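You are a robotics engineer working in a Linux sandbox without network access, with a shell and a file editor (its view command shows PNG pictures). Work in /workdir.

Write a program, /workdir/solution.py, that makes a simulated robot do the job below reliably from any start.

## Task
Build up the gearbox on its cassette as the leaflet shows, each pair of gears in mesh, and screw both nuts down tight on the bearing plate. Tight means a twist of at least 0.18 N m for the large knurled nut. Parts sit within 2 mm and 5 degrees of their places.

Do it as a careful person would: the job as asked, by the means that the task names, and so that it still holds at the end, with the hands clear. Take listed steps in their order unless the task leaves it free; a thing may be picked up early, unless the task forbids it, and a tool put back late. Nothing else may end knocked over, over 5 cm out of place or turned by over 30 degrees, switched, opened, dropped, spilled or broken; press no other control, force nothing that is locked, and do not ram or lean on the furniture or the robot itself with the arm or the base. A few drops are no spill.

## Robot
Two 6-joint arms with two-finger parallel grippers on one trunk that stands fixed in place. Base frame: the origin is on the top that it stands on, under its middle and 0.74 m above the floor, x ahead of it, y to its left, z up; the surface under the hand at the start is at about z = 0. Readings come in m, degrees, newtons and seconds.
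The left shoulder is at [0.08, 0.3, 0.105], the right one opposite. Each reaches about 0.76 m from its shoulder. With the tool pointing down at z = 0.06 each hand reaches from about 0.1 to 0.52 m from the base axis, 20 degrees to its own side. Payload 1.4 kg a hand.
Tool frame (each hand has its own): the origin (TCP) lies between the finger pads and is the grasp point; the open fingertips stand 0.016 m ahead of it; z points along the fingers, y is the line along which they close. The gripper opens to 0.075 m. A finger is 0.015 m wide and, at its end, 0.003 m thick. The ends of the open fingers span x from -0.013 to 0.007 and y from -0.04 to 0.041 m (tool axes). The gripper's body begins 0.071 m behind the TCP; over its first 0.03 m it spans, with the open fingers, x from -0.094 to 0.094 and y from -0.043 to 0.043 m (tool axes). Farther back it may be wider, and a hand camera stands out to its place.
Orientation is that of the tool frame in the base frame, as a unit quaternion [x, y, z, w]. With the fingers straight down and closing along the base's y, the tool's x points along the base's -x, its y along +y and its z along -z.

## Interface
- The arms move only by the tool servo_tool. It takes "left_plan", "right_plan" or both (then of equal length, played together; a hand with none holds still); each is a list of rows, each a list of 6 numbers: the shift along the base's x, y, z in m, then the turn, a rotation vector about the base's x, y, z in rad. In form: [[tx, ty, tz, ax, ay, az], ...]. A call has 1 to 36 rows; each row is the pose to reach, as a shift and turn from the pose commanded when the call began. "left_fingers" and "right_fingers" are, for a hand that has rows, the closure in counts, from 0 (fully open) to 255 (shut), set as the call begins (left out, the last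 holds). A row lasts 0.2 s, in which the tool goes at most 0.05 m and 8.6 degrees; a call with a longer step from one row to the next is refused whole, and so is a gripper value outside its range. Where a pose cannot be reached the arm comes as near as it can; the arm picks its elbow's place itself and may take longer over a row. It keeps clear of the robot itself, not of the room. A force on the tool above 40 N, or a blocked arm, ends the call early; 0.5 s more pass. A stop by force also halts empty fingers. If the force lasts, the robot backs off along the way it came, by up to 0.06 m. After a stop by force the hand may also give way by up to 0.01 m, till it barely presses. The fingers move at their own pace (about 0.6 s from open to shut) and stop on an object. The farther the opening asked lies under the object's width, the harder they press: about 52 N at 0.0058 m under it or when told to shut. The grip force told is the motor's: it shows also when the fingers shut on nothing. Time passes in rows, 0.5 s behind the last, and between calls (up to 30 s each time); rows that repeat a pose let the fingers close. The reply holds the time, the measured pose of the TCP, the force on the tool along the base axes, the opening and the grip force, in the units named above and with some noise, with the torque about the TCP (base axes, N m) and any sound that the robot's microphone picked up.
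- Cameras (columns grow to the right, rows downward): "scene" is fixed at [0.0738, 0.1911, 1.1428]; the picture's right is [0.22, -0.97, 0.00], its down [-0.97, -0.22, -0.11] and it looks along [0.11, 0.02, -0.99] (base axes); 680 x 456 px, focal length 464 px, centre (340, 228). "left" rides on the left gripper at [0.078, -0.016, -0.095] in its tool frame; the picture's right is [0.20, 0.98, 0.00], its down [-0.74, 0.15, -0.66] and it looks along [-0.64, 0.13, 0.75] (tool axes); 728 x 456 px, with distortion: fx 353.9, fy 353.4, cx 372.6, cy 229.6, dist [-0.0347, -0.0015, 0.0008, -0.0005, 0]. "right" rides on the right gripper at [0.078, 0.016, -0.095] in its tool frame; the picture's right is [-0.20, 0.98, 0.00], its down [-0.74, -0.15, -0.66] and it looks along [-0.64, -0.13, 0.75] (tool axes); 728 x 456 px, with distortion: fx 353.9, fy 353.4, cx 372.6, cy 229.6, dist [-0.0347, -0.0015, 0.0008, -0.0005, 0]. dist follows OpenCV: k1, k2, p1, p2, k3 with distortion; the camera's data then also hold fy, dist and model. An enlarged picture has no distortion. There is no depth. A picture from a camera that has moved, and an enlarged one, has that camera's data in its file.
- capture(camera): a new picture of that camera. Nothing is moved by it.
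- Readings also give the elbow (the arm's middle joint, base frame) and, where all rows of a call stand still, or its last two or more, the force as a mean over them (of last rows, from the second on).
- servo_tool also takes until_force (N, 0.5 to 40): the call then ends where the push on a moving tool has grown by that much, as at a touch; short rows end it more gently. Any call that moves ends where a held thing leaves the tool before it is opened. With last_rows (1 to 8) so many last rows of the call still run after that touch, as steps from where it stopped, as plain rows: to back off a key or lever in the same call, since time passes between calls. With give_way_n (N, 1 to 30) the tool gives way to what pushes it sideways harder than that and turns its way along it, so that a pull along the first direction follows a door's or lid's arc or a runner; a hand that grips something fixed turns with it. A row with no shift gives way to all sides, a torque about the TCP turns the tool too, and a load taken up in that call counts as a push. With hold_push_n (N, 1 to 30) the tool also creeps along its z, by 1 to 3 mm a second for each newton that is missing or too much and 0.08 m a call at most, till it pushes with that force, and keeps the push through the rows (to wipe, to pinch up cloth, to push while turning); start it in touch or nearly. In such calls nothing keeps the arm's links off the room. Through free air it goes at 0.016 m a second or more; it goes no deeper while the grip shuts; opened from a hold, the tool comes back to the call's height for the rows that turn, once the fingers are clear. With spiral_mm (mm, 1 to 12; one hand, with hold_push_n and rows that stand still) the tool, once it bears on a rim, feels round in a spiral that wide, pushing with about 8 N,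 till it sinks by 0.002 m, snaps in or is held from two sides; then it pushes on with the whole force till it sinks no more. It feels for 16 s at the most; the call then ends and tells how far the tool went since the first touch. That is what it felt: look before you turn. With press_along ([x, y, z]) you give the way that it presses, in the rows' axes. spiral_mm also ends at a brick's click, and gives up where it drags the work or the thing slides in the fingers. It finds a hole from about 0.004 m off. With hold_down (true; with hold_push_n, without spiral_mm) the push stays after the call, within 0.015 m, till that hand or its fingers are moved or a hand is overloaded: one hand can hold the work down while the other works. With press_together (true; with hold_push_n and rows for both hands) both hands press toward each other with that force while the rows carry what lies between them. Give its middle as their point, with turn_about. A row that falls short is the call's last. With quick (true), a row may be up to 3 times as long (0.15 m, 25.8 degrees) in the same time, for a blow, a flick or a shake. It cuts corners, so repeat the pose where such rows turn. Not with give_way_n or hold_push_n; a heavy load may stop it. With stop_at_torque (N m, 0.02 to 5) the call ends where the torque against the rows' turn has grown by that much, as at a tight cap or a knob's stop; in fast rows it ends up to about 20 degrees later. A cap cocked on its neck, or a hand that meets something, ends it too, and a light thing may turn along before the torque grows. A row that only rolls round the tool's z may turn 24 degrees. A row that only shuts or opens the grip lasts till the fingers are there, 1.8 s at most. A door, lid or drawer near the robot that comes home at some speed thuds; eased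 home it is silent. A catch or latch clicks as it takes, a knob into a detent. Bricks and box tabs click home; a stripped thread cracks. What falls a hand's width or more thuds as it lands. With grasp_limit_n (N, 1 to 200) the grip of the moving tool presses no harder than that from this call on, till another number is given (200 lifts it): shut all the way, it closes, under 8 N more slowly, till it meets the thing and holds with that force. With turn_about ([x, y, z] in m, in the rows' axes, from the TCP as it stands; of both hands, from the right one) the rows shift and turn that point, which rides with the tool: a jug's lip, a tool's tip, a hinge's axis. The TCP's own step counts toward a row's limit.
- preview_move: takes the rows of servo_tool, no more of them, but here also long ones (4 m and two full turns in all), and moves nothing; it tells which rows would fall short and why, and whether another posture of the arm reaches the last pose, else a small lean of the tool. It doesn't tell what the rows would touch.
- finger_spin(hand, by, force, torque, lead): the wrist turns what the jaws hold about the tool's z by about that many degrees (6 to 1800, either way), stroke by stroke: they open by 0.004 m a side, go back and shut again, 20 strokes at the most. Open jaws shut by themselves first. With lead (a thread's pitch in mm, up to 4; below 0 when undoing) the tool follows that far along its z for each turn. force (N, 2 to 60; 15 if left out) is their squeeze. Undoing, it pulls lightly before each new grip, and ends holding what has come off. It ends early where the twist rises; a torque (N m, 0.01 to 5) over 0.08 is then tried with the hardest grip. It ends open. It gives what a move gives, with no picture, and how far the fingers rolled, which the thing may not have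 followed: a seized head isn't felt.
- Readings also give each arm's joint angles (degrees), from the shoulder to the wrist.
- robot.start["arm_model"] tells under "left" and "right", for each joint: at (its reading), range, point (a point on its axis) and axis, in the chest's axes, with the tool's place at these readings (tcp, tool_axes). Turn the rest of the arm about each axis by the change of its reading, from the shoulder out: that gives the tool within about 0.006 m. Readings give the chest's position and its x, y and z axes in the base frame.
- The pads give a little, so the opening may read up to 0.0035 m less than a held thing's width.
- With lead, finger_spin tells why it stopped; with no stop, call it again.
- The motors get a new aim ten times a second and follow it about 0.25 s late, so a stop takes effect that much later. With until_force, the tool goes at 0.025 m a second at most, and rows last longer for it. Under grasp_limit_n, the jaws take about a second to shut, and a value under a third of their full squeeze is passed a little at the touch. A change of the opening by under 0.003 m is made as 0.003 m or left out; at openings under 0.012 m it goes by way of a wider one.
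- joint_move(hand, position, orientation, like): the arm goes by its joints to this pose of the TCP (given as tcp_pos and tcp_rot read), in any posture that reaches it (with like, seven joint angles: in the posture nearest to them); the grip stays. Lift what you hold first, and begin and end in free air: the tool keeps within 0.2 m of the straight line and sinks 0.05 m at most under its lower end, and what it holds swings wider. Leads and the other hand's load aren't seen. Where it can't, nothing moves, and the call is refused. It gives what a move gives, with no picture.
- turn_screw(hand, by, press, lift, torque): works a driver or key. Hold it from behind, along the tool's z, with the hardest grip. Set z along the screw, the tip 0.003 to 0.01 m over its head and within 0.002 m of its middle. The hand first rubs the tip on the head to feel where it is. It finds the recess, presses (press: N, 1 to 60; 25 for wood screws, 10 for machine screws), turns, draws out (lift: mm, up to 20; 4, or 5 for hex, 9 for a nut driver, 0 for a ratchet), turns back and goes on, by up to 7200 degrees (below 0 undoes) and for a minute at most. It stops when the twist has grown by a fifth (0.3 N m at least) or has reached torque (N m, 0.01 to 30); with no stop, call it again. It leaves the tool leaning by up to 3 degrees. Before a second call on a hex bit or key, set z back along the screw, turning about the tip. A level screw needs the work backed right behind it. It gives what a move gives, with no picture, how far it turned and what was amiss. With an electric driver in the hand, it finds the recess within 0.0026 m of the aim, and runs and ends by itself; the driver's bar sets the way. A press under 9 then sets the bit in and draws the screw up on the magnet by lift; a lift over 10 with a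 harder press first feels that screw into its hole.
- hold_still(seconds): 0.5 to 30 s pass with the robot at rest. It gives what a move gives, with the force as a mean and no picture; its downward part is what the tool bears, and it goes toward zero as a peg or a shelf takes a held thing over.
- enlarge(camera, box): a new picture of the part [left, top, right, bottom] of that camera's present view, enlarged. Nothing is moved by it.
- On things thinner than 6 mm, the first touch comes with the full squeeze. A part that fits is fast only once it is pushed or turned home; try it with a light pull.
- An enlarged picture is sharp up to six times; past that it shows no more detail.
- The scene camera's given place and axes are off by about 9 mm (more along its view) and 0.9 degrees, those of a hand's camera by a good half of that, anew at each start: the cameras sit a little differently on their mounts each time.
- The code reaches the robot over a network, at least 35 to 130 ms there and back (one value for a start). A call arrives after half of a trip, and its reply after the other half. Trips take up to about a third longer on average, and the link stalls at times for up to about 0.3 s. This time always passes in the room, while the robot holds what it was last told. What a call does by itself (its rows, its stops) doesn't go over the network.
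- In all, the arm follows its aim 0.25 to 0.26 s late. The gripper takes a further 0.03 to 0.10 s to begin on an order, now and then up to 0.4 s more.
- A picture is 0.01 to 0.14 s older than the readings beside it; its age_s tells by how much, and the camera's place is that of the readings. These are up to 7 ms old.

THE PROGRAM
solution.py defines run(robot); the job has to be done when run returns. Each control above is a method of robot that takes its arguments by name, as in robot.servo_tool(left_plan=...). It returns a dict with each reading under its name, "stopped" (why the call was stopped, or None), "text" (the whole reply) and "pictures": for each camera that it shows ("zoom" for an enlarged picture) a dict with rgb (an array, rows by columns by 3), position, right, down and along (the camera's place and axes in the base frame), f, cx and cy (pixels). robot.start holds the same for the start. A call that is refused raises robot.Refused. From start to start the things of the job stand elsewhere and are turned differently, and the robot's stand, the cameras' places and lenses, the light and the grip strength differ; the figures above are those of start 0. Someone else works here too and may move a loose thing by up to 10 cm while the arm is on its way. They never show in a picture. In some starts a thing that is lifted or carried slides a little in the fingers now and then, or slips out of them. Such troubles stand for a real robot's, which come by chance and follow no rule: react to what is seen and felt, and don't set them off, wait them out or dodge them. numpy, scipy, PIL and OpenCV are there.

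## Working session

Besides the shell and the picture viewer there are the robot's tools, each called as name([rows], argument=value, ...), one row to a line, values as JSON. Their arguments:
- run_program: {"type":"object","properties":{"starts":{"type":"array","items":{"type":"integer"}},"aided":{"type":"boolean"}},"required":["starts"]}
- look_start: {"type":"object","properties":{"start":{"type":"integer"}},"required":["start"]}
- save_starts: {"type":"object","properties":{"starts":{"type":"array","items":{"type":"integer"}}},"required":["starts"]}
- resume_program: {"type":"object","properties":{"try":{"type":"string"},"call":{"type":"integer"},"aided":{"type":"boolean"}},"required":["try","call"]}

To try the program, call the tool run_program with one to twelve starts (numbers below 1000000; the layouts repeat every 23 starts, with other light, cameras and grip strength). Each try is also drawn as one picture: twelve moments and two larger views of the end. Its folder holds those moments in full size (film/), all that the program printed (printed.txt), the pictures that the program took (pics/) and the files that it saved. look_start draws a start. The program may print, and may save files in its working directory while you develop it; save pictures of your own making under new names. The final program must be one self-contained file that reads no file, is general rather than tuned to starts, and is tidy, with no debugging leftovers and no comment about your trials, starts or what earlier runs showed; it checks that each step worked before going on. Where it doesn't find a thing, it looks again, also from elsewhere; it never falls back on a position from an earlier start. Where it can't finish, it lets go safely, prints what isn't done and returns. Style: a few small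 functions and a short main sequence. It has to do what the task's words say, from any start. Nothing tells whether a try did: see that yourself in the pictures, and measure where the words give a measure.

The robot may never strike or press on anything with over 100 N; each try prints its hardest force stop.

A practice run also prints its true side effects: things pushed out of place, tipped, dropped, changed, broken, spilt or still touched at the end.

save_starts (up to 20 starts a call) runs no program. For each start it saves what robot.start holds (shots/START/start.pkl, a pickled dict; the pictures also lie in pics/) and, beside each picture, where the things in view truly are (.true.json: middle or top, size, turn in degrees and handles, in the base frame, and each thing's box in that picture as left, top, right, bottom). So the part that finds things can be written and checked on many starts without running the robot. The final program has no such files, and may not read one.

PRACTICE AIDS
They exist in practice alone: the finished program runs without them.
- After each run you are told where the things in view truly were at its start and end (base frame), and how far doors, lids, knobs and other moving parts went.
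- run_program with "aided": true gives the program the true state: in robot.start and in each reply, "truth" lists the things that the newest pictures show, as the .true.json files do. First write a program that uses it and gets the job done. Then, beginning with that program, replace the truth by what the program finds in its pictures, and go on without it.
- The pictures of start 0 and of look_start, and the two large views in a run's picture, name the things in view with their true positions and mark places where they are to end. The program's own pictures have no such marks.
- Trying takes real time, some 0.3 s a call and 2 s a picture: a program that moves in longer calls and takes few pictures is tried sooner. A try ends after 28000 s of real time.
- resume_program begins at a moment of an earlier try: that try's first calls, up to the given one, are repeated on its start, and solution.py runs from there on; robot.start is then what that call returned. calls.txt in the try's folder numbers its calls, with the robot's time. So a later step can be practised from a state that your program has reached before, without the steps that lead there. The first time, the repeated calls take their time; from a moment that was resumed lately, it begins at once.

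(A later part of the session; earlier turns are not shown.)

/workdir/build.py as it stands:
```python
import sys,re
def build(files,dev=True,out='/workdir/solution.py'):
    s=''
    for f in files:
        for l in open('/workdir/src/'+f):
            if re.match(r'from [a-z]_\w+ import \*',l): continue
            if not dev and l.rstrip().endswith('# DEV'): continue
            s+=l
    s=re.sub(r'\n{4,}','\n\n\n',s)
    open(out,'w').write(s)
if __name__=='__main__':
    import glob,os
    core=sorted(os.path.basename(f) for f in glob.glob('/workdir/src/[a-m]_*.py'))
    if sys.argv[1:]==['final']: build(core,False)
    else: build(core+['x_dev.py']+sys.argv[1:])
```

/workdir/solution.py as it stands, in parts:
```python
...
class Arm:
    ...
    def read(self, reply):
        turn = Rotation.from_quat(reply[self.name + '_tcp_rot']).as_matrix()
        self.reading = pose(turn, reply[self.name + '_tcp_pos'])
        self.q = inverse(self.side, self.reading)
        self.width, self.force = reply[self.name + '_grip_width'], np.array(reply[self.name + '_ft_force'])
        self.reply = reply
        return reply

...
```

```bash
cd /workdir && cat src/x_dev.py src/t_common.py src/t_1.py; cat dev/c1.py; cat dev/m13.py
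```

```text
from d_arm import *
import pickle, time
np.set_printoptions(precision=2, suppress=True, linewidth=170)
LOGF = open('log.txt', 'w')
def log(*a):
    print(*a, file=LOGF); LOGF.flush()
def say(*a):
    print(*a); log(*a)
def trace(arm, options=None):
    r = arm.reply
    extra = [l for l in r['text'].split('\n') if not l.startswith(('left_', 'right_', 'chest', 't:', 'truth', 'left joints', 'right joints'))]
    log('  t%.1f' % r['t'], arm.name[0], arm.tool()[:3, 3] * 1e3, 'err', mmdeg(delta(arm.reading, arm.aim)), 'F', arm.force, 'w%.1f' % (arm.width * 1e3),
        'g', r[arm.name + '_grip_force'], options or '', ' | '.join(extra)[:400])
def mmdeg(d): return np.r_[d[:3] * 1e3, d[3:] / DEG]
SHOTS = [0]
def show(tag, picture, *items):
    im = picture.rgb[..., ::-1].copy(); im[picture.free == 0] //= 2
    for k, (shape, W) in enumerate(items):
        for p in picture.edges(shape, W)[1]: cv2.circle(im, (int(round(p[0])), int(round(p[1]))), 1, [(0, 255, 0), (255, 255, 0), (255, 0, 255)][k % 3], -1)
    SHOTS[0] += 1; cv2.putText(im, '%d %s' % (SHOTS[0], tag), (6, 20), 0, .6, (0, 255, 255), 2)
    cv2.imwrite('v%03d_%s.jpg' % (SHOTS[0], tag.replace(' ', '_')), im)
from e_plan import *
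LEAF=Shape(boxes=[(-210,210,0,6,0,330)])
def setup(truth,off):
    parts=parts_in_order(); pool=list(truth); fixed=[]
    for p in parts:
        t=[t for t in pool if all(w in t['name'].split() for w in p.name.split()) and not(p.name=='bearing' and 'plate' in t['name'])][0]; pool.remove(t)
        p.pose=flat(t['centre'][0]+off[0],t['centre'][1]+off[1],t['foot_top_z'][0],t['yaw']*DEG)
        if p.name=='plate': p.pose=p.pose@flat(-.004,0)
    for t in pool:
        W=flat(t['centre'][0]+off[0],t['centre'][1]+off[1],0,t['yaw']*DEG)
        if t['name']=='shaft block': fixed.append((BLOCK,W))
        if t['name']=='gearbox leaflet': fixed.append((LEAF,W@pose(rot([-.62,0,0]),[0,-.0965,0])))
    return parts,fixed
def rise(a):
    T=a.tool(); ax=rot([0,0,a.q[0]])@[0,-1,0]
    A=nudge(T,np.r_[0,0,.025,ax*.1]); B=nudge(T,np.r_[0,0,.09,ax*.35])
    a.follow(line(T,A,.01)+line(A,B)); a.play(joint_line(a.side,a.aimed(),np.radians([0,-35,108,78,0,0])))
def mid(part,W): return apply(W,np.array([0,0,height(part.shape)/2]))
def size(part): return np.ptp(part.shape.hull(),axis=0).max()+.03
def pick(a,p,lean,yaw,things):
    G=grasp(p,yaw,lean); lift=pick_lift(p)
    a.play(route(a,a.joints(raised(p.pose@G,lift)),things+[(p.shape,p.pose)]),p.width+OPEN_BY); a.play([a.aimed()]*2)
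    pic=a.look(mid(p,p.pose),size(p)+.02)
    W=slide(pic,p.shape,p.pose,lattice((.012,.012,0),.001))
    W,H,sc=fit([pic],p.shape,W,[.005,.005,.0007,.003,.003,.1 if p.shape is PLATE else 1e-5]); show('pick '+p.name,pic,(p.shape,W))
    log('found',p.name,round(sc,2),mmdeg(delta(W,p.pose)))
    p.pose=flat(*W[:3,3],yaw_of(W)); T=p.pose@G
    a.go(raised(T,lift)); a.settle(T); log('at grasp',mmdeg(delta(a.tool(),T)))
    a.grip(0); H0=inv(a.tool())@p.pose; a.go(raised(T,lift)); a.load=(p,H0)
def inhand(a,p,H0,tag='hand'):
    T=a.tool(); pic=a.look(mid(p,T@H0),size(p)); R=T[:3,:3]; B=np.kron(np.eye(2),R)
    cov=B@np.diag(np.square([.002,.0007,.002,.015,.05,.02 if p.shape is PLATE else 1e-3]))@B.T
    W,H,sc=fit([pic],p.shape,T@H0,cov); show(tag+' '+p.name,pic,(p.shape,W))
    log('in hand',round(sc,2),mmdeg(delta(inv(T)@W,H0))); return inv(T)@W
def local(a,K,others):
    pic=a.look(); pic.screens=others+([(a.load[0].shape,a.tool()@a.load[1])] if a.load else [])
    W,H,sc=fit([pic],CASSETTE,K,[.002,.002,.002,.004,.004,.004],(5,3.5,2.5,1.7,1.2,1.2)); show('cassette',pic,(CASSETTE,W)); log('cassette',round(sc,2),mmdeg(delta(W,K)))
    return W
def begin(robot):
    import json
    a=Arm(robot,'left'); x,a.mount=pickle.load(open('/workdir/dev/cal7.pkl','rb')); a.errors=x[:24]; K=flat(*x[24:26],0,x[26])
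    truth=json.load(open('/workdir/shots/7/pics/000_scene.true.json'))
    if isinstance(truth,dict): truth=truth['things']
    parts,fixed=setup(truth,(-.0105,.004)); fixed+=[(CASSETTE,K),(STAND,np.eye(4))]
    return a,K,parts,fixed
def run(robot):
    a,K,parts,fixed=begin(robot); rise(a); done=[]
    for p in parts[:12]:
        log('=====',p.name)
        things=fixed+[(o.shape,o.pose) for o in parts if o is not p]; lift=place_lift(p)
        c,lean,y0,y1=plan_carry(a,p,raised(K@p.place,p.short),lift,things); log('plan',c,lean/DEG,y0/DEG,y1/DEG)
        pick(a,p,lean,y0,things)
        H=inhand(a,p,a.load[1]@flat(0,0,0,y0-y1)); a.load=(p,H)
        a.play(route(a,a.joints(raised(K@p.place@inv(H),p.entry+.012)),things)); a.play([a.aimed()]*2)
        if a.width<p.width-.005: return
        H=inhand(a,p,H); a.load=(p,H); K2=local(a,K,done)
        T=K2@p.place@inv(H); a.settle(raised(T,p.entry+.003)); log('above',mmdeg(delta(a.tool(),T)))
        why=a.go(raised(T,-.012),step=.003,until_force=15); log('down',why,mmdeg(delta(a.tool(),T)))
        if delta(a.tool(),T)[2]>.0035+p.short:
            a.play([a.aimed()]*5,hold_push_n=10,spiral_mm=4,press_along=[0,0,-1]); log('spiral',mmdeg(delta(a.tool(),T)))
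        inhand(a,p,H,'down')
        a.relax(); a.grip(p.width+RELEASE_BY); a.load=None; a.go(raised(T,lift+.005)); a.play([a.aimed()]*2)
        p.pose=K@p.place; pic=a.look(mid(p,p.pose),size(p)); pic.screens=done+[(CASSETTE,K2)]
        W,_,sc=fit([pic],p.shape,K2@p.place,[.002,.002,.004,.02,.02,1e-5]); show('placed',pic,(p.shape,W)); log('placed',round(sc,2),mmdeg(delta(W,K2@p.place)))
        done.append((p.shape,p.pose))
        if sc<.3 and p.shape is not PLATE and 'gear' not in p.name: return
import sys; sys.path[:0]=['../src','..']
from d_arm import *
from mont import montage
import pickle
np.set_printoptions(precision=2, suppress=True, linewidth=170)
st=pickle.load(open('../shots/7/start.pkl','rb'))
class R: start=st
a=Arm(R,'left'); a.mount=a.given_mount.copy(); a.mount[:3,3]=[.07485,-.01041,-.08628]
L=[l for l in pickle.load(open('../runs/009_start7/log.pkl','rb')) if l['hand']=='left']; _,I,Ts=pickle.load(open('Ts2.pkl','rb'))
LL=pickle.load(open('../runs/009_start7/log.pkl','rb')); obs=[]
for i,T in zip(I,Ts):
    l=LL[i]
    if l['hand']!='left': continue
    p=Picture(l['pic']); q=inverse(1,l['T']); p.pose=np.eye(4)
    W,H,sc=fit([p],CASSETTE,T,[.02]*3+[.1]*3,(3,2,1.5,1.2)); obs.append((q,W,H)); print(round(sc,2),np.sqrt(np.diag(inv(H)))*np.r_[[1e3]*3,[1/DEG]*3])
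def res(x):
    K=flat(*x[24:26],0,x[26]); o=[]
    for q,W,H in obs:
        E=inv(K)@a.tool(q,x[:24])@a.mount@W@flat(0,0,.06); d=delta(E,flat(0,0,.06)); o.append(np.r_[d[:3]/MM,d[3:]/DEG*3])
    return np.array(o)
r=least_squares(lambda x:np.r_[res(x).ravel()/.5,x[:24]/a.SPREAD],np.r_[np.zeros(24),.31,.11,-np.pi/2],x_scale=np.r_[a.SPREAD,.01,.01,.01])
x=r.x; print(np.sqrt((res(x)**2).mean(0))/[1,1,1,3,3,3]); print(x[:12]/DEG,x[12:15]/MM,x[15:18]/DEG,x[18:21]/MM,x[21:24]/DEG,x[24:26]/MM,x[26]/DEG)
pickle.dump((x,a.mount),open('cal7.pkl','wb'))
from m12 import *
pts=[(-18,0,0),(-6,0,16),(5,0,16),(5,2.9,16),(5.3,7.6,-11.2),(5.2,15.6,-30)]
S=Shape(lines=[((a[0],s*(a[1]+37.5),a[2]),(b[0],s*(b[1]+37.5),b[2])) for s in(1,-1) for a,b in zip(pts,pts[1:])],step=.4)
def grid(p,S,W):
    ok,X,u,n=p.samples(S,inv(p.C)@W); X,n=X[ok],n[ok]
    g=cv2.GaussianBlur(p.g.mean(2),(0,0),2); gx,gy=cv2.Sobel(g,-1,1,0)/8,cv2.Sobel(g,-1,0,1)/8
    k=np.arange(-.016,.0161,.001); D=np.stack(np.meshgrid(k,k,k[::2]),-1).reshape(-1,3); U=p.px(X[None]+D[:,None])
    e=p.at(gx,U)*n[:,0]+p.at(gy,U)*n[:,1]; sg=np.where(S.P[ok][:,1]>0,1,-1)
    sc=(np.abs(e)/(np.abs(e)+.3)).mean(1); return nudge(W,np.r_[p.C[:3,:3]@D[sc.argmax()],0,0,0])
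R={'left':[],'right':[]}; ims=[]
for s in range(40):
    st=pickle.load(open(f'../shots/{s}/start.pkl','rb'))
    for h in R:
        p=undist(st['pictures'][h]); M=cam_mount(st,h); p.C=M
        W=grid(p,S,np.eye(4)); W,H,sc=wfit(p,S,W,[.01]*3+[.008]*3,(3,2,1.5,1,1))
        Mt=inv(W)@M; R[h].append(np.r_[Mt[:3,3]*1e3,np.degrees(rotvec(W[:3,:3].T)),sc,M[:3,3]*1e3])
        if sc<.75: ims.append(draw(p,S,inv(M)@W)[130:330,200:540])
for h in R:
    a=np.array(R[h]); print(h,np.sort(a[:,6])[:8]); a=a[a[:,6]>.7]; print(a.mean(0),a.std(0))
print(len(ims))
if ims: montage(ims[:15],'../view/a.png',5)
print(np.array(R['left'][7]),MC7[:3,3]*1e3)
```

```bash
cd /workdir && python3 build.py t_common.py t_1.py && python3 -c "import ast;ast.parse(open('solution.py').read())" && cat mont.py
```

```text
import cv2,numpy as np,sys
def montage(files,out,cols=3,scale=1.0,label=True):
    ims=[]
    for f in files:
        im=cv2.imread(f) if isinstance(f,str) else f.copy()
        if scale!=1: im=cv2.resize(im,None,fx=scale,fy=scale,interpolation=cv2.INTER_AREA if scale<1 else cv2.INTER_CUBIC)
        if label and isinstance(f,str): cv2.putText(im,f.split('/')[-1][:-4],(5,15),0,0.5,(0,255,0),1)
        ims.append(im)
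    h=max(i.shape[0] for i in ims); w=max(i.shape[1] for i in ims)
    rows=(len(ims)+cols-1)//cols
    m=np.zeros((rows*h,cols*w,3),np.uint8)
    for i,im in enumerate(ims): m[i//cols*h:i//cols*h+im.shape[0],i%cols*w:i%cols*w+im.shape[1]]=im
    cv2.imwrite(out,m)
if __name__=='__main__':
    montage(sys.argv[4:],sys.argv[1],int(sys.argv[2]),float(sys.argv[3]))
```

run_program(starts=[7], aided=true)

```text
start 7: the program crashed; ended at 333 s after 193 calls; force stops 0; side effects: none; picture: runs/018_start7/film.png
truly, at the start (base frame, m): ball bearing middle [0.213, 0.077, 0.005], turned -178.0 degrees; ball bearing middle [0.187, 0.273, 0.005], turned -10.0 degrees; input shaft middle [0.269, 0.276, 0.054], turned -60.0 degrees; output shaft middle [0.419, 0.247, 0.059], turned -123.0 degrees; white banded output gear middle [0.193, 0.166, 0.01], turned 27.0 degrees; yellow banded output gear middle [0.335, -0.134, 0.01], turned -174.0 degrees; yellow banded input gear middle [0.406, 0.164, 0.01], turned 168.0 degrees; red banded output gear middle [0.421, -0.025, 0.01], turned -127.0 degrees; red banded input gear middle [0.456, 0.461, 0.01], turned 146.0 degrees; blue banded output gear middle [0.321, -0.266, 0.01], turned 167.0 degrees; blue banded input gear middle [0.254, 0.491, 0.01], turned 2.0 degrees; bearing plate middle [0.214, -0.015, 0.006], turned 171.0 degrees; large knurled nut middle [0.436, 0.091, 0.008], turned -129.0 degrees; large knurled nut middle [0.469, -0.136, 0.008], turned 156.0 degrees; shaft block middle [0.434, 0.27, 0.012], turned -123.0 degrees; gearbox leaflet middle [0.631, 0.108, 0.133], turned -90.0 degrees
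truly, at the end (base frame, m): ball bearing middle [0.312, 0.131, 0.023], turned -153.0 degrees; output shaft middle [0.312, 0.085, 0.063], turned -156.0 degrees; white banded output gear middle [0.312, 0.085, 0.04], turned -28.0 degrees; yellow banded output gear middle [0.312, 0.084, 0.059], turned 173.0 degrees; yellow banded input gear middle [0.312, 0.134, 0.065], turned 125.0 degrees; red banded output gear middle [0.312, 0.085, 0.078], turned -107.0 degrees; red banded input gear middle [0.316, 0.131, 0.119], turned 73.0 degrees; blue banded output gear middle [0.321, -0.266, 0.01], turned 167.0 degrees; blue banded input gear middle [0.254, 0.491, 0.01], turned 2.0 degrees; bearing plate middle [0.214, -0.015, 0.006], turned 171.0 degrees; large knurled nut middle [0.436, 0.091, 0.008], turned -129.0 degrees; large knurled nut middle [0.469, -0.136, 0.008], turned 156.0 degrees
Traceback (most recent call last):
  File "solution.py", line 652, in run
    pick(a,p,lean,y0,things)
    ~~~~^^^^^^^^^^^^^^^^^^^^
  File "solution.py", line 628, in pick
    a.go(raised(T,lift)); a.settle(T); log('at grasp',mmdeg(delta(a.tool(),T)))
                          ~~~~~~~~^^^
  File "solution.py", line 443, in settle
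    self.follow(way + [T])
    ~~~~~~~~~~~^^^^^^^^^^^
  File "solution.py", line 429, in follow
    return self.play([self.joints(T) for T in poses], opening, **options)
           ~~~~~~~~~^^^^^^^^^^^^^^^^^^^^^^^^^^^^^^^^^^^^^^^^^^^^^^^^^^^^^
  File "solution.py", line 412, in play
    raise Setback('the %s arm could not reach' % self.name)
<run_path>.Setback: the left arm could not reach
```

```bash
cd /workdir/runs/018_start7 && grep -v relax log.txt | cut -c1-260 | sed -n '/white output/,$p'; ls *.jpg | tr '\n' ' '
```

```text
===== white output gear
plan 2.3796053903336247 20.0 320.0 24.0
  t131.4 l [177.87 170.57  64.59] err [-0.15 -0.45  1.82  0.09  0.31 -0.15] F [ 2.2 -0.4  2.3] w46.1 g 0.1 {'left_fingers': 97} 
  t132.3 l [177.76 170.67  64.5 ] err [-0.25 -0.35  1.72  0.12  0.42 -0.27] F [ 1.4 -0.6  0.5] w46.1 g 0.0  
found white output gear 0.72 [ 0.14 -0.46 -0.42  0.01  0.03  0.  ]
  t133.2 l [177.59 170.87  63.73] err [-0.57  0.32  1.35  0.21  0.41 -0.14] F [ 2.1 -0.4  1.1] w46.1 g 0.0  
  t138.0 l [177.89 170.67  27.62] err [-0.29  0.11  0.27  0.13  0.15 -0.02] F [ 0.   0.1 -1. ] w46.1 g 0.1  
at grasp [-0.29  0.1   0.3   0.13  0.15 -0.01]
  t139.7 l [177.88 170.57  27.5 ] err [-0.29  0.01  0.17  0.02  0.16 -0.04] F [0.  0.7 0. ] w27.2 g 54.3 {'left_fingers': 255} 
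  t140.9 l [174.44 174.97  55.03] err [-3.87  4.42 -7.65  1.09  1.15 -0.02] F [ 0.2  0.1 -4.1] w27.2 g 53.4  
in hand 0.64 [-1.07  0.02  0.11  0.32 -0.3  -0.  ]
  t143.8 l [297.6   96.85 155.63] err [-2.39  2.38 -1.28  0.9   0.2   0.23] F [-1.2 -0.2 -1.4] w27.2 g 53.7  
  t144.8 l [297.6   96.85 155.65] err [-2.39  2.38 -1.28  1.    0.14  0.25] F [-1.1 -0.1 -2.6] w27.2 g 54.4  
in hand 0.7 [-0.46  0.04  0.65 -0.08 -0.04  0.  ]
cassette 0.74 [ 0.84  0.66 -0.13 -0.    0.01 -0.01]
  t149.2 l [297.8   97.76 141.91] err [-2.79  2.03 -6.43  1.02  1.12  0.  ] F [-0.4  0.9 -2.1] w27.2 g 53.9  
above [-2.73  2.09 84.39  1.02  1.11  0.02]
  t156.7 l [300.06  93.18  60.46] err [-0.28 -2.45 15.4  -1.14 -0.42 -0.36] F [-0.2  1.8  9. ] w27.2 g 54.2 {'until_force': 15} 
down None [-0.47 -2.48  2.94 -1.12 -0.38 -0.34]
in hand 0.47 [ 0.12 -0.05  0.18  0.06  0.39 -0.  ]
  t159.3 l [299.83  93.47  61.36] err [-0.2   0.3   0.9  -0.04  0.19  0.12] F [1.  0.4 0. ] w34.2 g 0.0 {'left_fingers': 138} 
  t161.7 l [299.01  95.94 160.09] err [-1.52  0.26 -1.86 -0.4   0.2  -0.02] F [ 0.   1.2 -0.8] w34.2 g 0.1  
  t162.7 l [299.1   95.94 160.19] err [-1.42  0.26 -1.76 -0.4   0.2  -0.02] F [-1.8 -0.1 -1.8] w34.2 g 0.0  
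placed 0.75 [-0.42 -0.68 -0.88  0.42  0.13  0.  ]
===== yellow output gear
plan 1.0107037406129522 20.0 112.0 16.0
  t165.9 l [ 323.08 -129.45   71.06] err [ 0.75 -3.34  8.68 -1.28 -0.8  -0.66] F [-1.3  4.5 -1.1] w46.1 g 0.0 {'left_fingers': 97} 
  t166.8 l [ 323.56 -129.05   71.07] err [ 1.25 -2.94  8.68 -1.28 -0.8  -0.66] F [ 0.  -0.1  0.8] w46.1 g 0.0  
found yellow output gear 0.56 [ 1.46  1.04 -1.82  0.1   0.06 -0.  ]
  t167.7 l [ 323.75 -127.23   69.29] err [-0.05 -2.14  8.62 -0.94 -0.43 -0.64] F [ 0.  -0.3  0.4] w46.1 g 0.1  
  t172.5 l [ 323.82 -125.59   24.46] err [ 0.   -0.7  -1.4  -0.22  0.04 -0.03] F [-0.4  0.2  0.6] w46.1 g 0.0  
at grasp [ 0.01 -0.67 -1.47 -0.22  0.05 -0.02]
  t174.2 l [ 324.31 -125.29   24.65] err [ 0.5  -0.4  -1.2  -0.28 -0.05 -0.02] F [ 1.3 -2.1 -0.4] w27.2 g 54.1 {'left_fingers': 255} 
  t175.4 l [ 321.69 -121.44   55.29] err [-2.15  3.36 -5.88  0.7   0.46 -0.02] F [-1.2  2.6 -4. ] w27.2 g 54.7  
in hand 0.73 [-1.92  0.45  1.99 -0.08  0.06  0.  ]
  t178.7 l [298.54  96.87 157.62] err [-2.07  1.34  0.78  0.76  0.03  0.4 ] F [ 0.  -1.2 -0.5] w27.2 g 54.5  
  t179.7 l [298.63  97.07 157.62] err [-1.97  1.54  0.78  0.74  0.05  0.49] F [ 0.9 -0.5 -1.3] w27.2 g 54.8  
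in hand 0.73 [-0.23  0.02  0.26 -0.01 -0.25  0.  ]
cassette 0.71 [ 0.2   0.67 -0.   -0.01  0.02  0.03]
  t184.1 l [298.84  97.78 143.78] err [-1.94  1.38 -4.28  0.57  0.86 -0.07] F [ 0.7  0.9 -2.1] w27.2 g 53.8  
above [-1.9   1.41 67.42  0.57  0.85 -0.05]
  t190.2 l [300.84  94.93  74.68] err [ 0.21 -1.39 10.54 -0.49 -0.17 -0.04] F [ 1.5 -0.3  7.9] w27.2 g 54.2 {'until_force': 15} 
down None [ 0.1  -1.43 -1.68 -0.48 -0.16 -0.03]
in hand 0.42 [ 0.03  0.02  0.13  0.12  0.29 -0.  ]
  t192.8 l [300.84  94.63  75.14] err [-0.   -0.3   0.5  -0.16 -0.02 -0.  ] F [0.9 0.3 0.7] w34.2 g 0.0 {'left_fingers': 138} 
  t195.0 l [300.17  96.39 159.2 ] err [-0.56  0.01 -2.61 -0.29  0.31 -0.05] F [-1.3  1.1 -1.5] w34.2 g 0.1  
  t196.0 l [300.17  96.4  159.3 ] err [-0.56  0.01 -2.51 -0.26  0.15 -0.02] F [-1.7  1.1 -1.1] w34.2 g 0.0  
placed 0.7 [ 0.39  0.06 -0.83  0.32  0.1  -0.  ]
===== yellow input gear
plan 0.7771854016544191 10.0 144.0 0.0
  t198.5 l [397.8  165.45  68.83] err [ 4.11 -4.53  6.63 -0.89 -1.43 -0.87] F [ 1.4 -1.4  0.8] w43.2 g 0.1 {'left_fingers': 107} 
  t199.5 l [397.52 165.65  68.46] err [ 3.81 -4.33  6.23 -0.74 -1.37 -0.87] F [-0.1 -0.5  1.3] w43.2 g 0.0  
found yellow input gear 0.73 [ 0.05  2.69 -0.8   0.04  0.04 -0.  ]
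  t200.4 l [396.29 168.89  66.38] err [ 2.51 -3.77  4.87 -0.63 -1.01 -0.59] F [0.2 0.3 0.8] w43.2 g 0.1  
  t205.1 l [393.18 172.95  25.29] err [-0.67  0.35 -1.58  0.08  0.18  0.07] F [-1.1  0.1 -0.8] w43.2 g 0.0  
at grasp [-0.65  0.35 -1.53  0.08  0.18  0.07]
  t206.9 l [392.38 173.24  25.31] err [-1.47  0.65 -1.58  0.02  0.33  0.05] F [-2.   0.   0.9] w24.0 g 53.9 {'left_fingers': 255} 
  t208.0 l [391.02 173.44  51.65] err [ -2.99   0.83 -10.53   0.54   1.54   0.03] F [-0.4  0.4 -1.5] w24.0 g 53.9  
in hand 0.78 [ 0.07 -0.55 -0.53 -0.14  1.1   0.  ]
  t210.5 l [305.17 138.59 158.83] err [ 3.04 -1.02  4.51 -0.61 -0.95  0.27] F [ 0.2 -0.1  0.4] w24.0 g 54.2  
  t211.5 l [305.08 138.59 158.82] err [ 2.94 -1.02  4.51 -0.62 -0.96  0.19] F [-0.3  0.5  0.2] w24.0 g 54.0  
in hand 0.77 [-1.96  0.15  1.84  0.05 -1.25 -0.  ]
cassette 0.68 [-0.93 -0.25 -0.53  0.09  0.18 -0.12]
  t215.8 l [301.62 140.68 145.52] err [ 0.18 -0.26 -1.12  0.07  0.26  0.04] F [ 0.4 -1.2  0.1] w24.0 g 54.2  
above [ 0.2  -0.26 70.41  0.07  0.26  0.05]
  t222.0 l [301.97 141.54  80.17] err [ 0.8   0.65 17.25 -0.18 -0.66  0.14] F [ 1.  -0.4 11.7] w24.0 g 53.9 {'until_force': 15} 
down None [ 0.55  0.6   5.06 -0.17 -0.64  0.13]
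  t238.8 l [301.58 139.44  79.53] err [-0.   -1.45 15.95  3.24 -0.36  1.09] F [0.7 2.9 8.9] w24.0 g 53.9 {'hold_push_n': 10, 'spiral_mm': 4, 'press_along': [0, 0, -1]} the left tool went since the first touch: [0.0004, -0.0001, -0.0007]
spiral [ 0.52  0.06  5.38  3.53 -0.56  1.09]
in hand 0.18 [ 0.04 -0.19 -0.28 -0.06 -2.13 -0.  ]
  t242.2 l [302.12 141.4   80.49] err [ 0.2   0.4  -0.   -0.01  0.01  0.08] F [ 0.  -0.1 -0.1] w31.0 g 0.0 {'left_fingers': 148} 
  t244.1 l [300.6  140.57 155.04] err [-0.95 -0.41 -5.76  0.96  0.51  0.09] F [-1.2 -0.4 -3.2] w31.0 g 0.0  
  t245.1 l [300.6  140.57 155.25] err [-0.95 -0.41 -5.56  0.97  0.52  0.17] F [ 0.4 -0.2 -1.5] w31.0 g 0.0  
placed 0.42 [ 1.29  0.86  1.69 -0.72  0.12 -0.  ]
===== red output gear
plan 0.4023721037933956 10.0 64.0 48.0
  t247.7 l [409.92 -16.49  67.06] err [ 0.69  2.27  4.53 -0.65 -0.34  0.06] F [ 2.1 -1.3  0.9] w46.1 g 0.1 {'left_fingers': 97} 
  t248.7 l [410.04 -16.89  65.89] err [ 0.79  1.87  3.33 -0.58  0.01  0.02] F [-2.6  2.7 -1.4] w46.1 g 0.1  
found red output gear 0.56 [ 0.7   0.46 -1.56  0.1   0.05 -0.  ]
  t249.6 l [410.34 -16.9   65.89] err [ 0.37  1.42  4.89 -0.58  0.01  0.02] F [-0.2  0.1 -0.1] w46.1 g 0.0  
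  t254.3 l [410.42 -17.4   25.89] err [ 0.4   0.86 -0.23  0.16  0.14  0.2 ] F [ 0.5 -1.2  0.6] w46.1 g 0.0  
at grasp [ 0.38  0.84 -0.17  0.16  0.13  0.2 ]
  t256.1 l [410.22 -17.4   25.79] err [ 0.2   0.86 -0.33  0.16  0.14  0.2 ] F [-1.5  1.9  0.7] w27.2 g 54.0 {'left_fingers': 255} 
  t257.2 l [409.   -16.8   59.53] err [-1.03  1.42 -1.61  0.21  0.22  0.09] F [-5.3  5.5 -3.2] w27.2 g 53.5  
in hand 0.72 [-1.26  0.76  2.1   0.16 -0.37 -0.  ]
  t260.2 l [297.15  94.13 155.16] err [-1.71  1.95 -3.12 -0.05  0.46 -0.09] F [-0.7  0.8 -2.5] w27.2 g 53.5  
  t261.2 l [297.16  94.03 155.16] err [-1.71  1.85 -3.12 -0.05  0.46 -0.09] F [-0.2  1.6 -2.3] w27.2 g 53.9  
in hand 0.71 [ 0.03 -0.1   0.05  0.1   0.09 -0.  ]
cassette 0.8 [-0.31 -0.41 -0.34  0.06  0.   -0.16]
  t265.6 l [297.97  92.37 144.82] err [-0.61  0.65 -4.26  0.58  0.44 -0.15] F [-1.   1.3 -2. ] w27.2 g 53.1  
above [-0.56  0.67 48.39  0.58  0.44 -0.15]
  t270.6 l [299.72  91.29  94.57] err [ 1.3  -0.34 10.24 -0.1  -0.41 -0.02] F [ 1.5 -1.7  8.1] w27.2 g 53.6 {'until_force': 15} 
down None [ 1.2  -0.41 -1.86 -0.1  -0.39 -0.03]
in hand 0.57 [-0.13 -0.01  0.2   0.2  -0.11 -0.  ]
  t273.0 l [299.71  91.78  95.08] err [ 0.   0.5  0.5 -0.  -0.  -0. ] F [ 0.3 -0.6  0.4] w34.2 g 0.1 {'left_fingers': 138} 
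  t275.0 l [298.45  92.95 163.24] err [-0.04  1.25  0.32 -0.05 -0.19  0.07] F [-2.8  2.9 -2.7] w34.2 g 0.1  
  t275.9 l [298.46  92.76 163.22] err [-0.04  1.05  0.32 -0.08 -0.3  -0.03] F [-1.5  0.9 -1.6] w34.2 g 0.0  
placed 0.64 [ 0.28  0.89 -0.44  0.12  0.59 -0.  ]
===== red input gear
plan 0.502823559866599 10.0 239.99999999999997 48.0
  t280.1 l [441.88 461.16  65.7 ] err [-1.3  -2.78  3.06 -0.32 -0.07 -0.04] F [-4.  -2.6 -0.5] w43.2 g 0.1 {'left_fingers': 107} 
  t281.1 l [441.88 461.16  65.61] err [-1.3  -2.78  2.96 -0.32 -0.07 -0.04] F [-3.4 -0.9 -1.1] w43.2 g 0.1  
found red input gear 0.69 [-2.15  2.04 -1.22 -0.03  0.05  0.  ]
  t282.0 l [441.88 462.61  65.76] err [ 0.85 -3.4   4.39 -0.33 -0.18  0.07] F [-0.4 -1.5  1.3] w43.2 g 0.1  
  t286.7 l [440.13 466.62  27.  ] err [-0.89  0.74  0.61  0.12 -0.1   0.12] F [-0.8 -0.1 -0.4] w43.2 g 0.1  
at grasp [-0.9   0.71  0.6   0.12 -0.1   0.11]
  t288.5 l [440.24 466.43  27.01] err [-0.79  0.54  0.61 -0.02 -0.02  0.1 ] F [-0.5  0.3 -0.6] w24.0 g 53.2 {'left_fingers': 255} 
  t289.7 l [437.85 465.84  52.46] err [-3.25 -0.   -9.21 -0.4   1.1   0.08] F [ 3.   2.  -1.5] w24.0 g 53.8  
in hand 0.7 [ 0.37  0.83 -0.41  0.27  0.85 -0.  ]
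  t293.8 l [301.73 136.85 160.22] err [ 1.89 -0.31  3.55 -0.61 -0.64  0.22] F [-0.9  0.5 -0.8] w24.0 g 54.0  
  t294.7 l [301.65 136.75 160.28] err [ 1.79 -0.41  3.55 -0.41 -0.47  0.11] F [ 0.2 -0.2  0.8] w24.0 g 54.4  
in hand 0.72 [ 0.19  0.03 -0.22 -0.14  0.16  0.  ]
cassette 0.76 [-0.6   0.38 -0.75  0.12  0.11 -0.17]
  t299.1 l [298.67 137.01 145.49] err [-1.08 -0.33 -1.51  0.13  0.25 -0.09] F [-1.   1.5 -2.1] w24.0 g 54.3  
above [-1.04 -0.31 51.03  0.14  0.25 -0.09]
  t301.8 l [300.1  136.83 143.87] err [ 0.86 -0.09 62.05 -1.51 -2.47  0.01] F [-1.   0.8 -0.7] w24.0 g 53.9 {'until_force': 15} stopped in row 10 (left hand): the force on the tool changed by as much as was asked; the commanded pose now lies on the row's line,
down stopped in row 10 (left hand): the force on the tool changed by as much as was asked; the commanded pose now lies on the row's line, as far along as the tool got [ 0.29 -0.49 49.41 -1.5  -2.45 -0.02]
  t319.9 l [299.48 135.63 142.49] err [-0.6  -1.4  -0.7  -1.21 -3.87  0.07] F [-0.2  0.1  9.2] w24.0 g 54.1 {'hold_push_n': 10, 'spiral_mm': 4, 'press_along': [0, 0, -1]} the left tool went since the first touch: [-0.0005, -0.0002, -0.0004]
spiral [ 0.35 -1.48 48.81 -2.6  -6.74  0.08]
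in hand 0.3 [ 0.83  0.35  0.71 -0.11 -1.1   0.  ]
  t323.1 l [300.35 136.13 143.37] err [ 0.3  0.3  0.1 -0.  -0.   0. ] F [ 0.1 -0.9 -0.1] w31.0 g 0.0 {'left_fingers': 148} 
  t324.1 l [298.44 137.67 160.43] err [-1.31  0.32 -0.55  0.27 -0.28  0.22] F [-2.7  2.3 -2.9] w31.0 g 0.0  
  t325.0 l [298.53 137.67 160.41] err [-1.21  0.32 -0.55  0.23 -0.38  0.23] F [-2.2  0.9 -1.9] w31.0 g 0.0  
placed 0.18 [-0.84 -0.36  0.63 -0.05 -0.34 -0.  ]
===== blue output gear
plan 2.626795923885118 40.0 128.0 48.0
  t328.8 l [ 325.47 -239.78   82.66] err [18.99 15.32 20.57 -0.35 -1.07  3.89] F [-0.5  4.3  0.3] w46.1 g 0.0 {'left_fingers': 97} 
  t329.8 l [ 308.9  -249.83   74.3 ] err [ 1.99  5.12 12.67 -0.49 -0.11  1.25] F [-1.8  2.2 -0.3] w46.1 g 0.0  
found blue output gear 0.29 [-1.22  3.19 -1.27  0.01  0.    0.  ]
  t330.6 l [ 308.65 -249.97   64.97] err [ 2.89  1.62  4.74 -0.31  0.02  1.02] F [ 2.4 -5.3  1.9] w46.1 g 0.1  
  t331.8 l [ 308.76 -250.46   42.8 ] err [ 3.09  1.46 17.6  -0.24  0.05  0.85] F [ 1.4 -3.3  0.6] w46.1 g 0.1  left hand out of reach, approached as far as the arm can: row 3 (row 3: the arm would meet the other arm; short by 0.008 m and 0.0 degrees)
v001_pick_bearing.jpg v002_hand_bearing.jpg v003_hand_bearing.jpg v004_cassette.jpg v005_down_bearing.jpg v006_placed.jpg v007_pick_bearing.jpg v008_hand_bearing.jpg v009_hand_bearing.jpg v010_cassette.jpg v011_down_bearing.jpg v012_placed.jpg v013_pick_input_shaft.jpg v014_hand_input_shaft.jpg v015_hand_input_shaft.jpg v016_cassette.jpg v017_down_input_shaft.jpg v018_placed.jpg v019_pick_output_shaft.jpg v020_hand_output_shaft.jpg v021_hand_output_shaft.jpg v022_cassette.jpg v023_down_output_shaft.jpg v024_placed.jpg v025_pick_white_output_gear.jpg v026_hand_white_output_gear.jpg v027_hand_white_output_gear.jpg v028_cassette.jpg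 v029_down_white_output_gear.jpg v030_placed.jpg v031_pick_yellow_output_gear.jpg v032_hand_yellow_output_gear.jpg v033_hand_yellow_output_gear.jpg v034_cassette.jpg v035_down_yellow_output_gear.jpg v036_placed.jpg v037_pick_yellow_input_gear.jpg v038_hand_yellow_input_gear.jpg v039_hand_yellow_input_gear.jpg v040_cassette.jpg v041_down_yellow_input_gear.jpg v042_placed.jpg v043_pick_red_output_gear.jpg v044_hand_red_output_gear.jpg v045_hand_red_output_gear.jpg v046_cassette.jpg v047_down_red_output_gear.jpg v048_placed.jpg v049_pick_red_input_gear.jpg v050_hand_red_input_gear.jpg v051_hand_red_input_gear.jpg v052_cassette.jpg v053_down_red_input_gear.jpg v054_placed.jpg v055_pick_blue_output_gear.jpg 
```

```bash
cd /workdir/runs/018_start7 && python3 ../../mont.py ../../view/a.png 3 0.7 v029*.jpg v036*.jpg v040*.jpg v041*.jpg v042*.jpg v048*.jpg v052*.jpg v053*.jpg v054*.jpg
```

```text
(no output)
```

View /workdir/view/a.png

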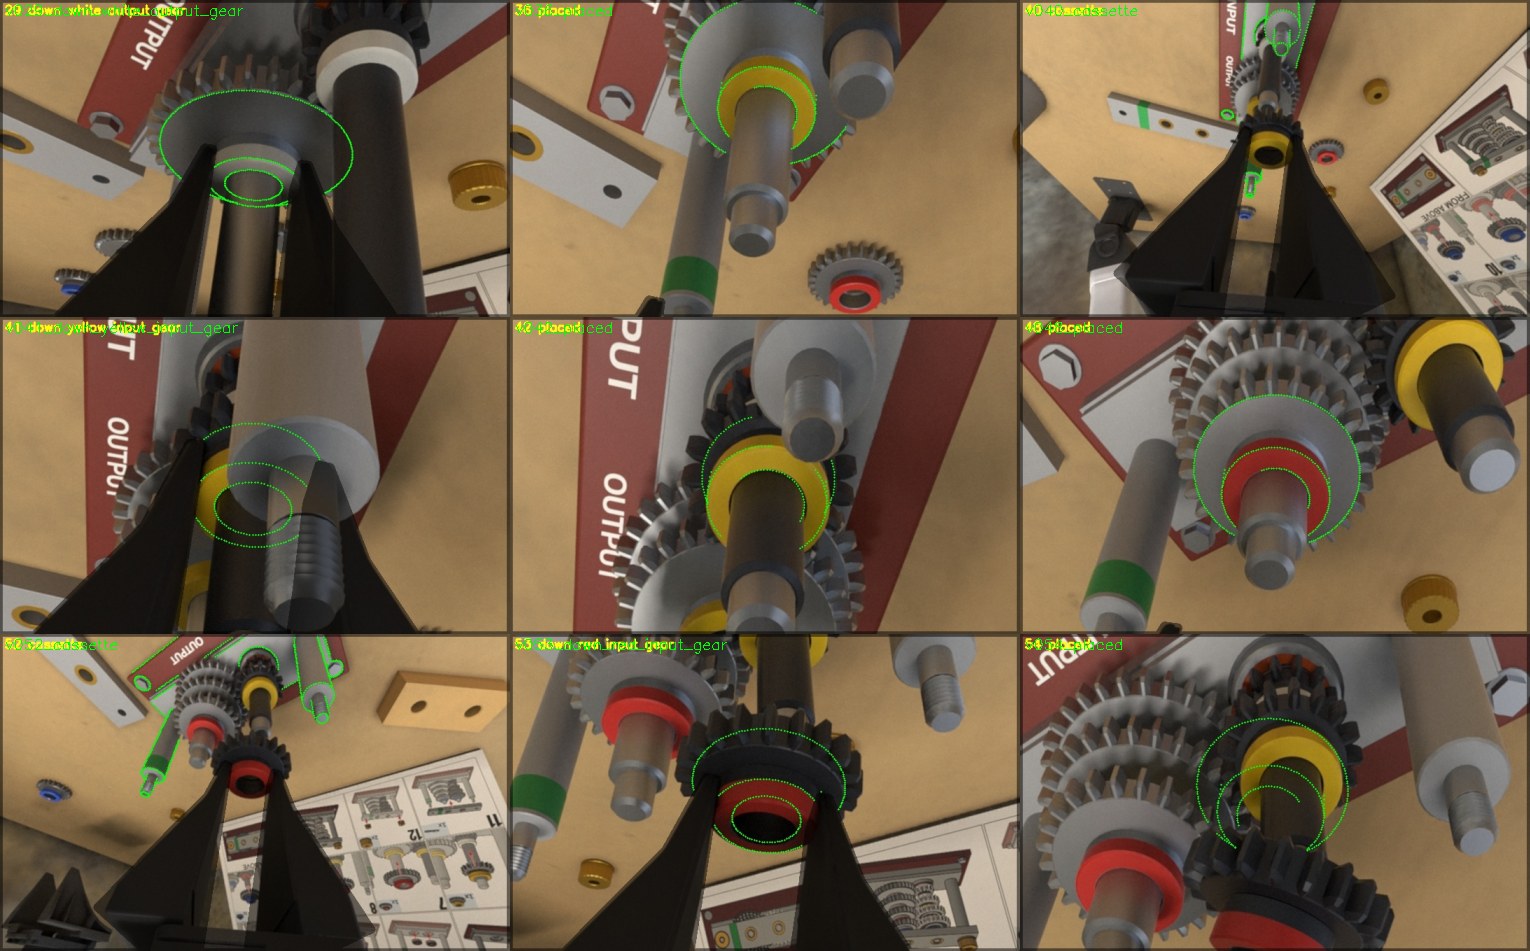

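```bash
cd /workdir && cat src/t_2.py; grep -n "" runs/018_start7/calls.txt | sed -n '118,145p' | cut -c1-150; grep -v relax runs/018_start7/log.txt | grep -E "^(=====|plan|above|down|placed|at grasp)" | head -24 | cut -c1-160
```

```text
def run(robot):
    a,K,parts,fixed=begin(robot); rise(a); rng=np.random.default_rng(0); out=[]
    b=Arm(robot,'right'); rise(b); a.read(b.reply)
    # joint_move behaviour
    for k in range(3):
        q=np.radians([0,-35,108,78,0,0])+rng.uniform(-.02,.02,6)*k; T=forward(1,q)
        r=robot.joint_move(hand='left',position=T[:3,3].tolist(),orientation=Rotation.from_matrix(T[:3,:3]).as_quat().tolist(),like=list(a.reply['left_joint angles']))
        a.read(r); a.aim=T; trace(a); a.settle(a.tool(q))
    # friction and stiffness data
    data=[]
    for q0 in ([0,-35,108,78,0,0],[20,10,70,75,10,40],[10,25,45,70,-10,-60]):
        q0=np.radians(q0); a.play(joint_line(1,a.aimed(),q0))
        for k in range(10):
            q=q0+rng.choice([-1,1],6)*.04; a.play(joint_line(1,a.aimed(),q0)); a.play([(2*q0+q)/3,(q0+2*q)/3,q,q,q,q]); data.append((q0,q,a.q,a.force,a.reply['left_torque']))
    a.play(joint_line(1,a.aimed(),np.radians([0,-35,108,78,0,0])))
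    t0=time.time()
    while len(out)<500:
        h=rng.uniform(-2.2,1.6); r=rng.uniform(.06,.24); lean=rng.choice([-20,-10,0,0,10,20,30,40])*DEG
        T=pose(rot([0,0,rng.uniform(0,6.283)])@rot([0,np.pi-lean,0]),[.06+r*np.cos(h),.3+r*np.sin(h),rng.uniform(.02,.14)]); q=inverse(1,T)
        if slack(q)<.04: continue
        q1=q+[0,-.1,-.45,.2,0,0]; q1=np.clip(q1,LOW+.05,HIGH-.05); q0=np.r_[q[0],np.radians([-20,100,75,0,0])]
        rows=[delta(forward(1,x),a.aim).tolist() for x in (q0,q1,(q1+q)/2,q)]
        try: t=robot.preview_move(left_plan=rows)['text']
        except robot.Refused as e: t='refused '+str(e)
        out.append((q,t))
    pickle.dump((data,out),open('probe.pkl','wb'))
118:118 191.1 s joint_move
119:119 192.8 s servo_tool
120:120 195.0 s servo_tool
121:121 196.0 s servo_tool
122:122 196.0 s enlarge
123:123 198.5 s servo_tool
124:124 199.5 s servo_tool
125:125 199.5 s enlarge
126:126 200.4 s servo_tool
127:127 205.1 s servo_tool
128:128 206.9 s servo_tool
129:129 208.0 s servo_tool
130:130 208.1 s enlarge
131:131 210.5 s servo_tool
132:132 211.5 s servo_tool
133:133 211.5 s enlarge
134:134 211.6 s enlarge
135:135 215.8 s servo_tool
136:136 222.0 s servo_tool
137:137 238.8 s servo_tool
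138:138 239.6 s joint_move
139:139 239.6 s enlarge
140:140 240.4 s joint_move
141:141 242.2 s servo_tool
142:142 244.1 s servo_tool
143:143 245.1 s servo_tool
144:144 245.1 s enlarge
145:145 247.7 s servo_tool
===== bearing
plan 1.4708663319301443 0.0 112.0 48.0
at grasp [-0.15  0.87 -0.69  0.08  0.15  0.1 ]
above [ 0.21  0.47  7.44  0.03  0.08 -0.08]
down None [ 0.9  -0.87  5.13 -0.31 -0.53 -0.12]
placed 0.66 [-0.49  0.75  1.86  0.25  0.08  0.  ]
===== bearing
plan 2.7601696689859816 -10.0 64.0 104.0
at grasp [-0.78 -0.57  0.01 -0.07  0.33  0.03]
above [-0.69  0.58  6.87  0.12  0.07 -0.03]
down None [ 1.77 -0.89  4.72 -0.36 -0.56  0.03]
placed 0.67 [-0.04  1.    2.32  0.03  0.41 -0.  ]
===== input shaft
plan 0.17887408417495754 10.0 56.0 56.0
at grasp [-0.59  0.52 -0.76 -0.16  0.38  0.08]
above [-0.15 -0.14 17.46  0.31  0.54 -0.06]
down None [-0.81  0.65 -0.28 -0.1  -0.42  0.07]
placed 0.69 [-0.02  0.77  0.36  0.14  0.25  0.  ]
===== output shaft
plan 0.17102525332709465 10.0 112.0 48.0
at grasp [-0.76  0.47 -1.72  0.04  0.42  0.07]
above [-1.1   0.6  18.94  0.36  0.56  0.01]
down None [-1.03  0.25 -0.82 -0.25 -0.08 -0.03]
placed 0.59 [-1.14  1.    0.38  0.15  0.2  -0.  ]
```

```bash
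cd /workdir/runs/018_start7 && python3 ../../mont.py ../../view/a.png 2 1.0 v026*.jpg v038*.jpg v051*.jpg v048*.jpg
```

```text
(no output)
```

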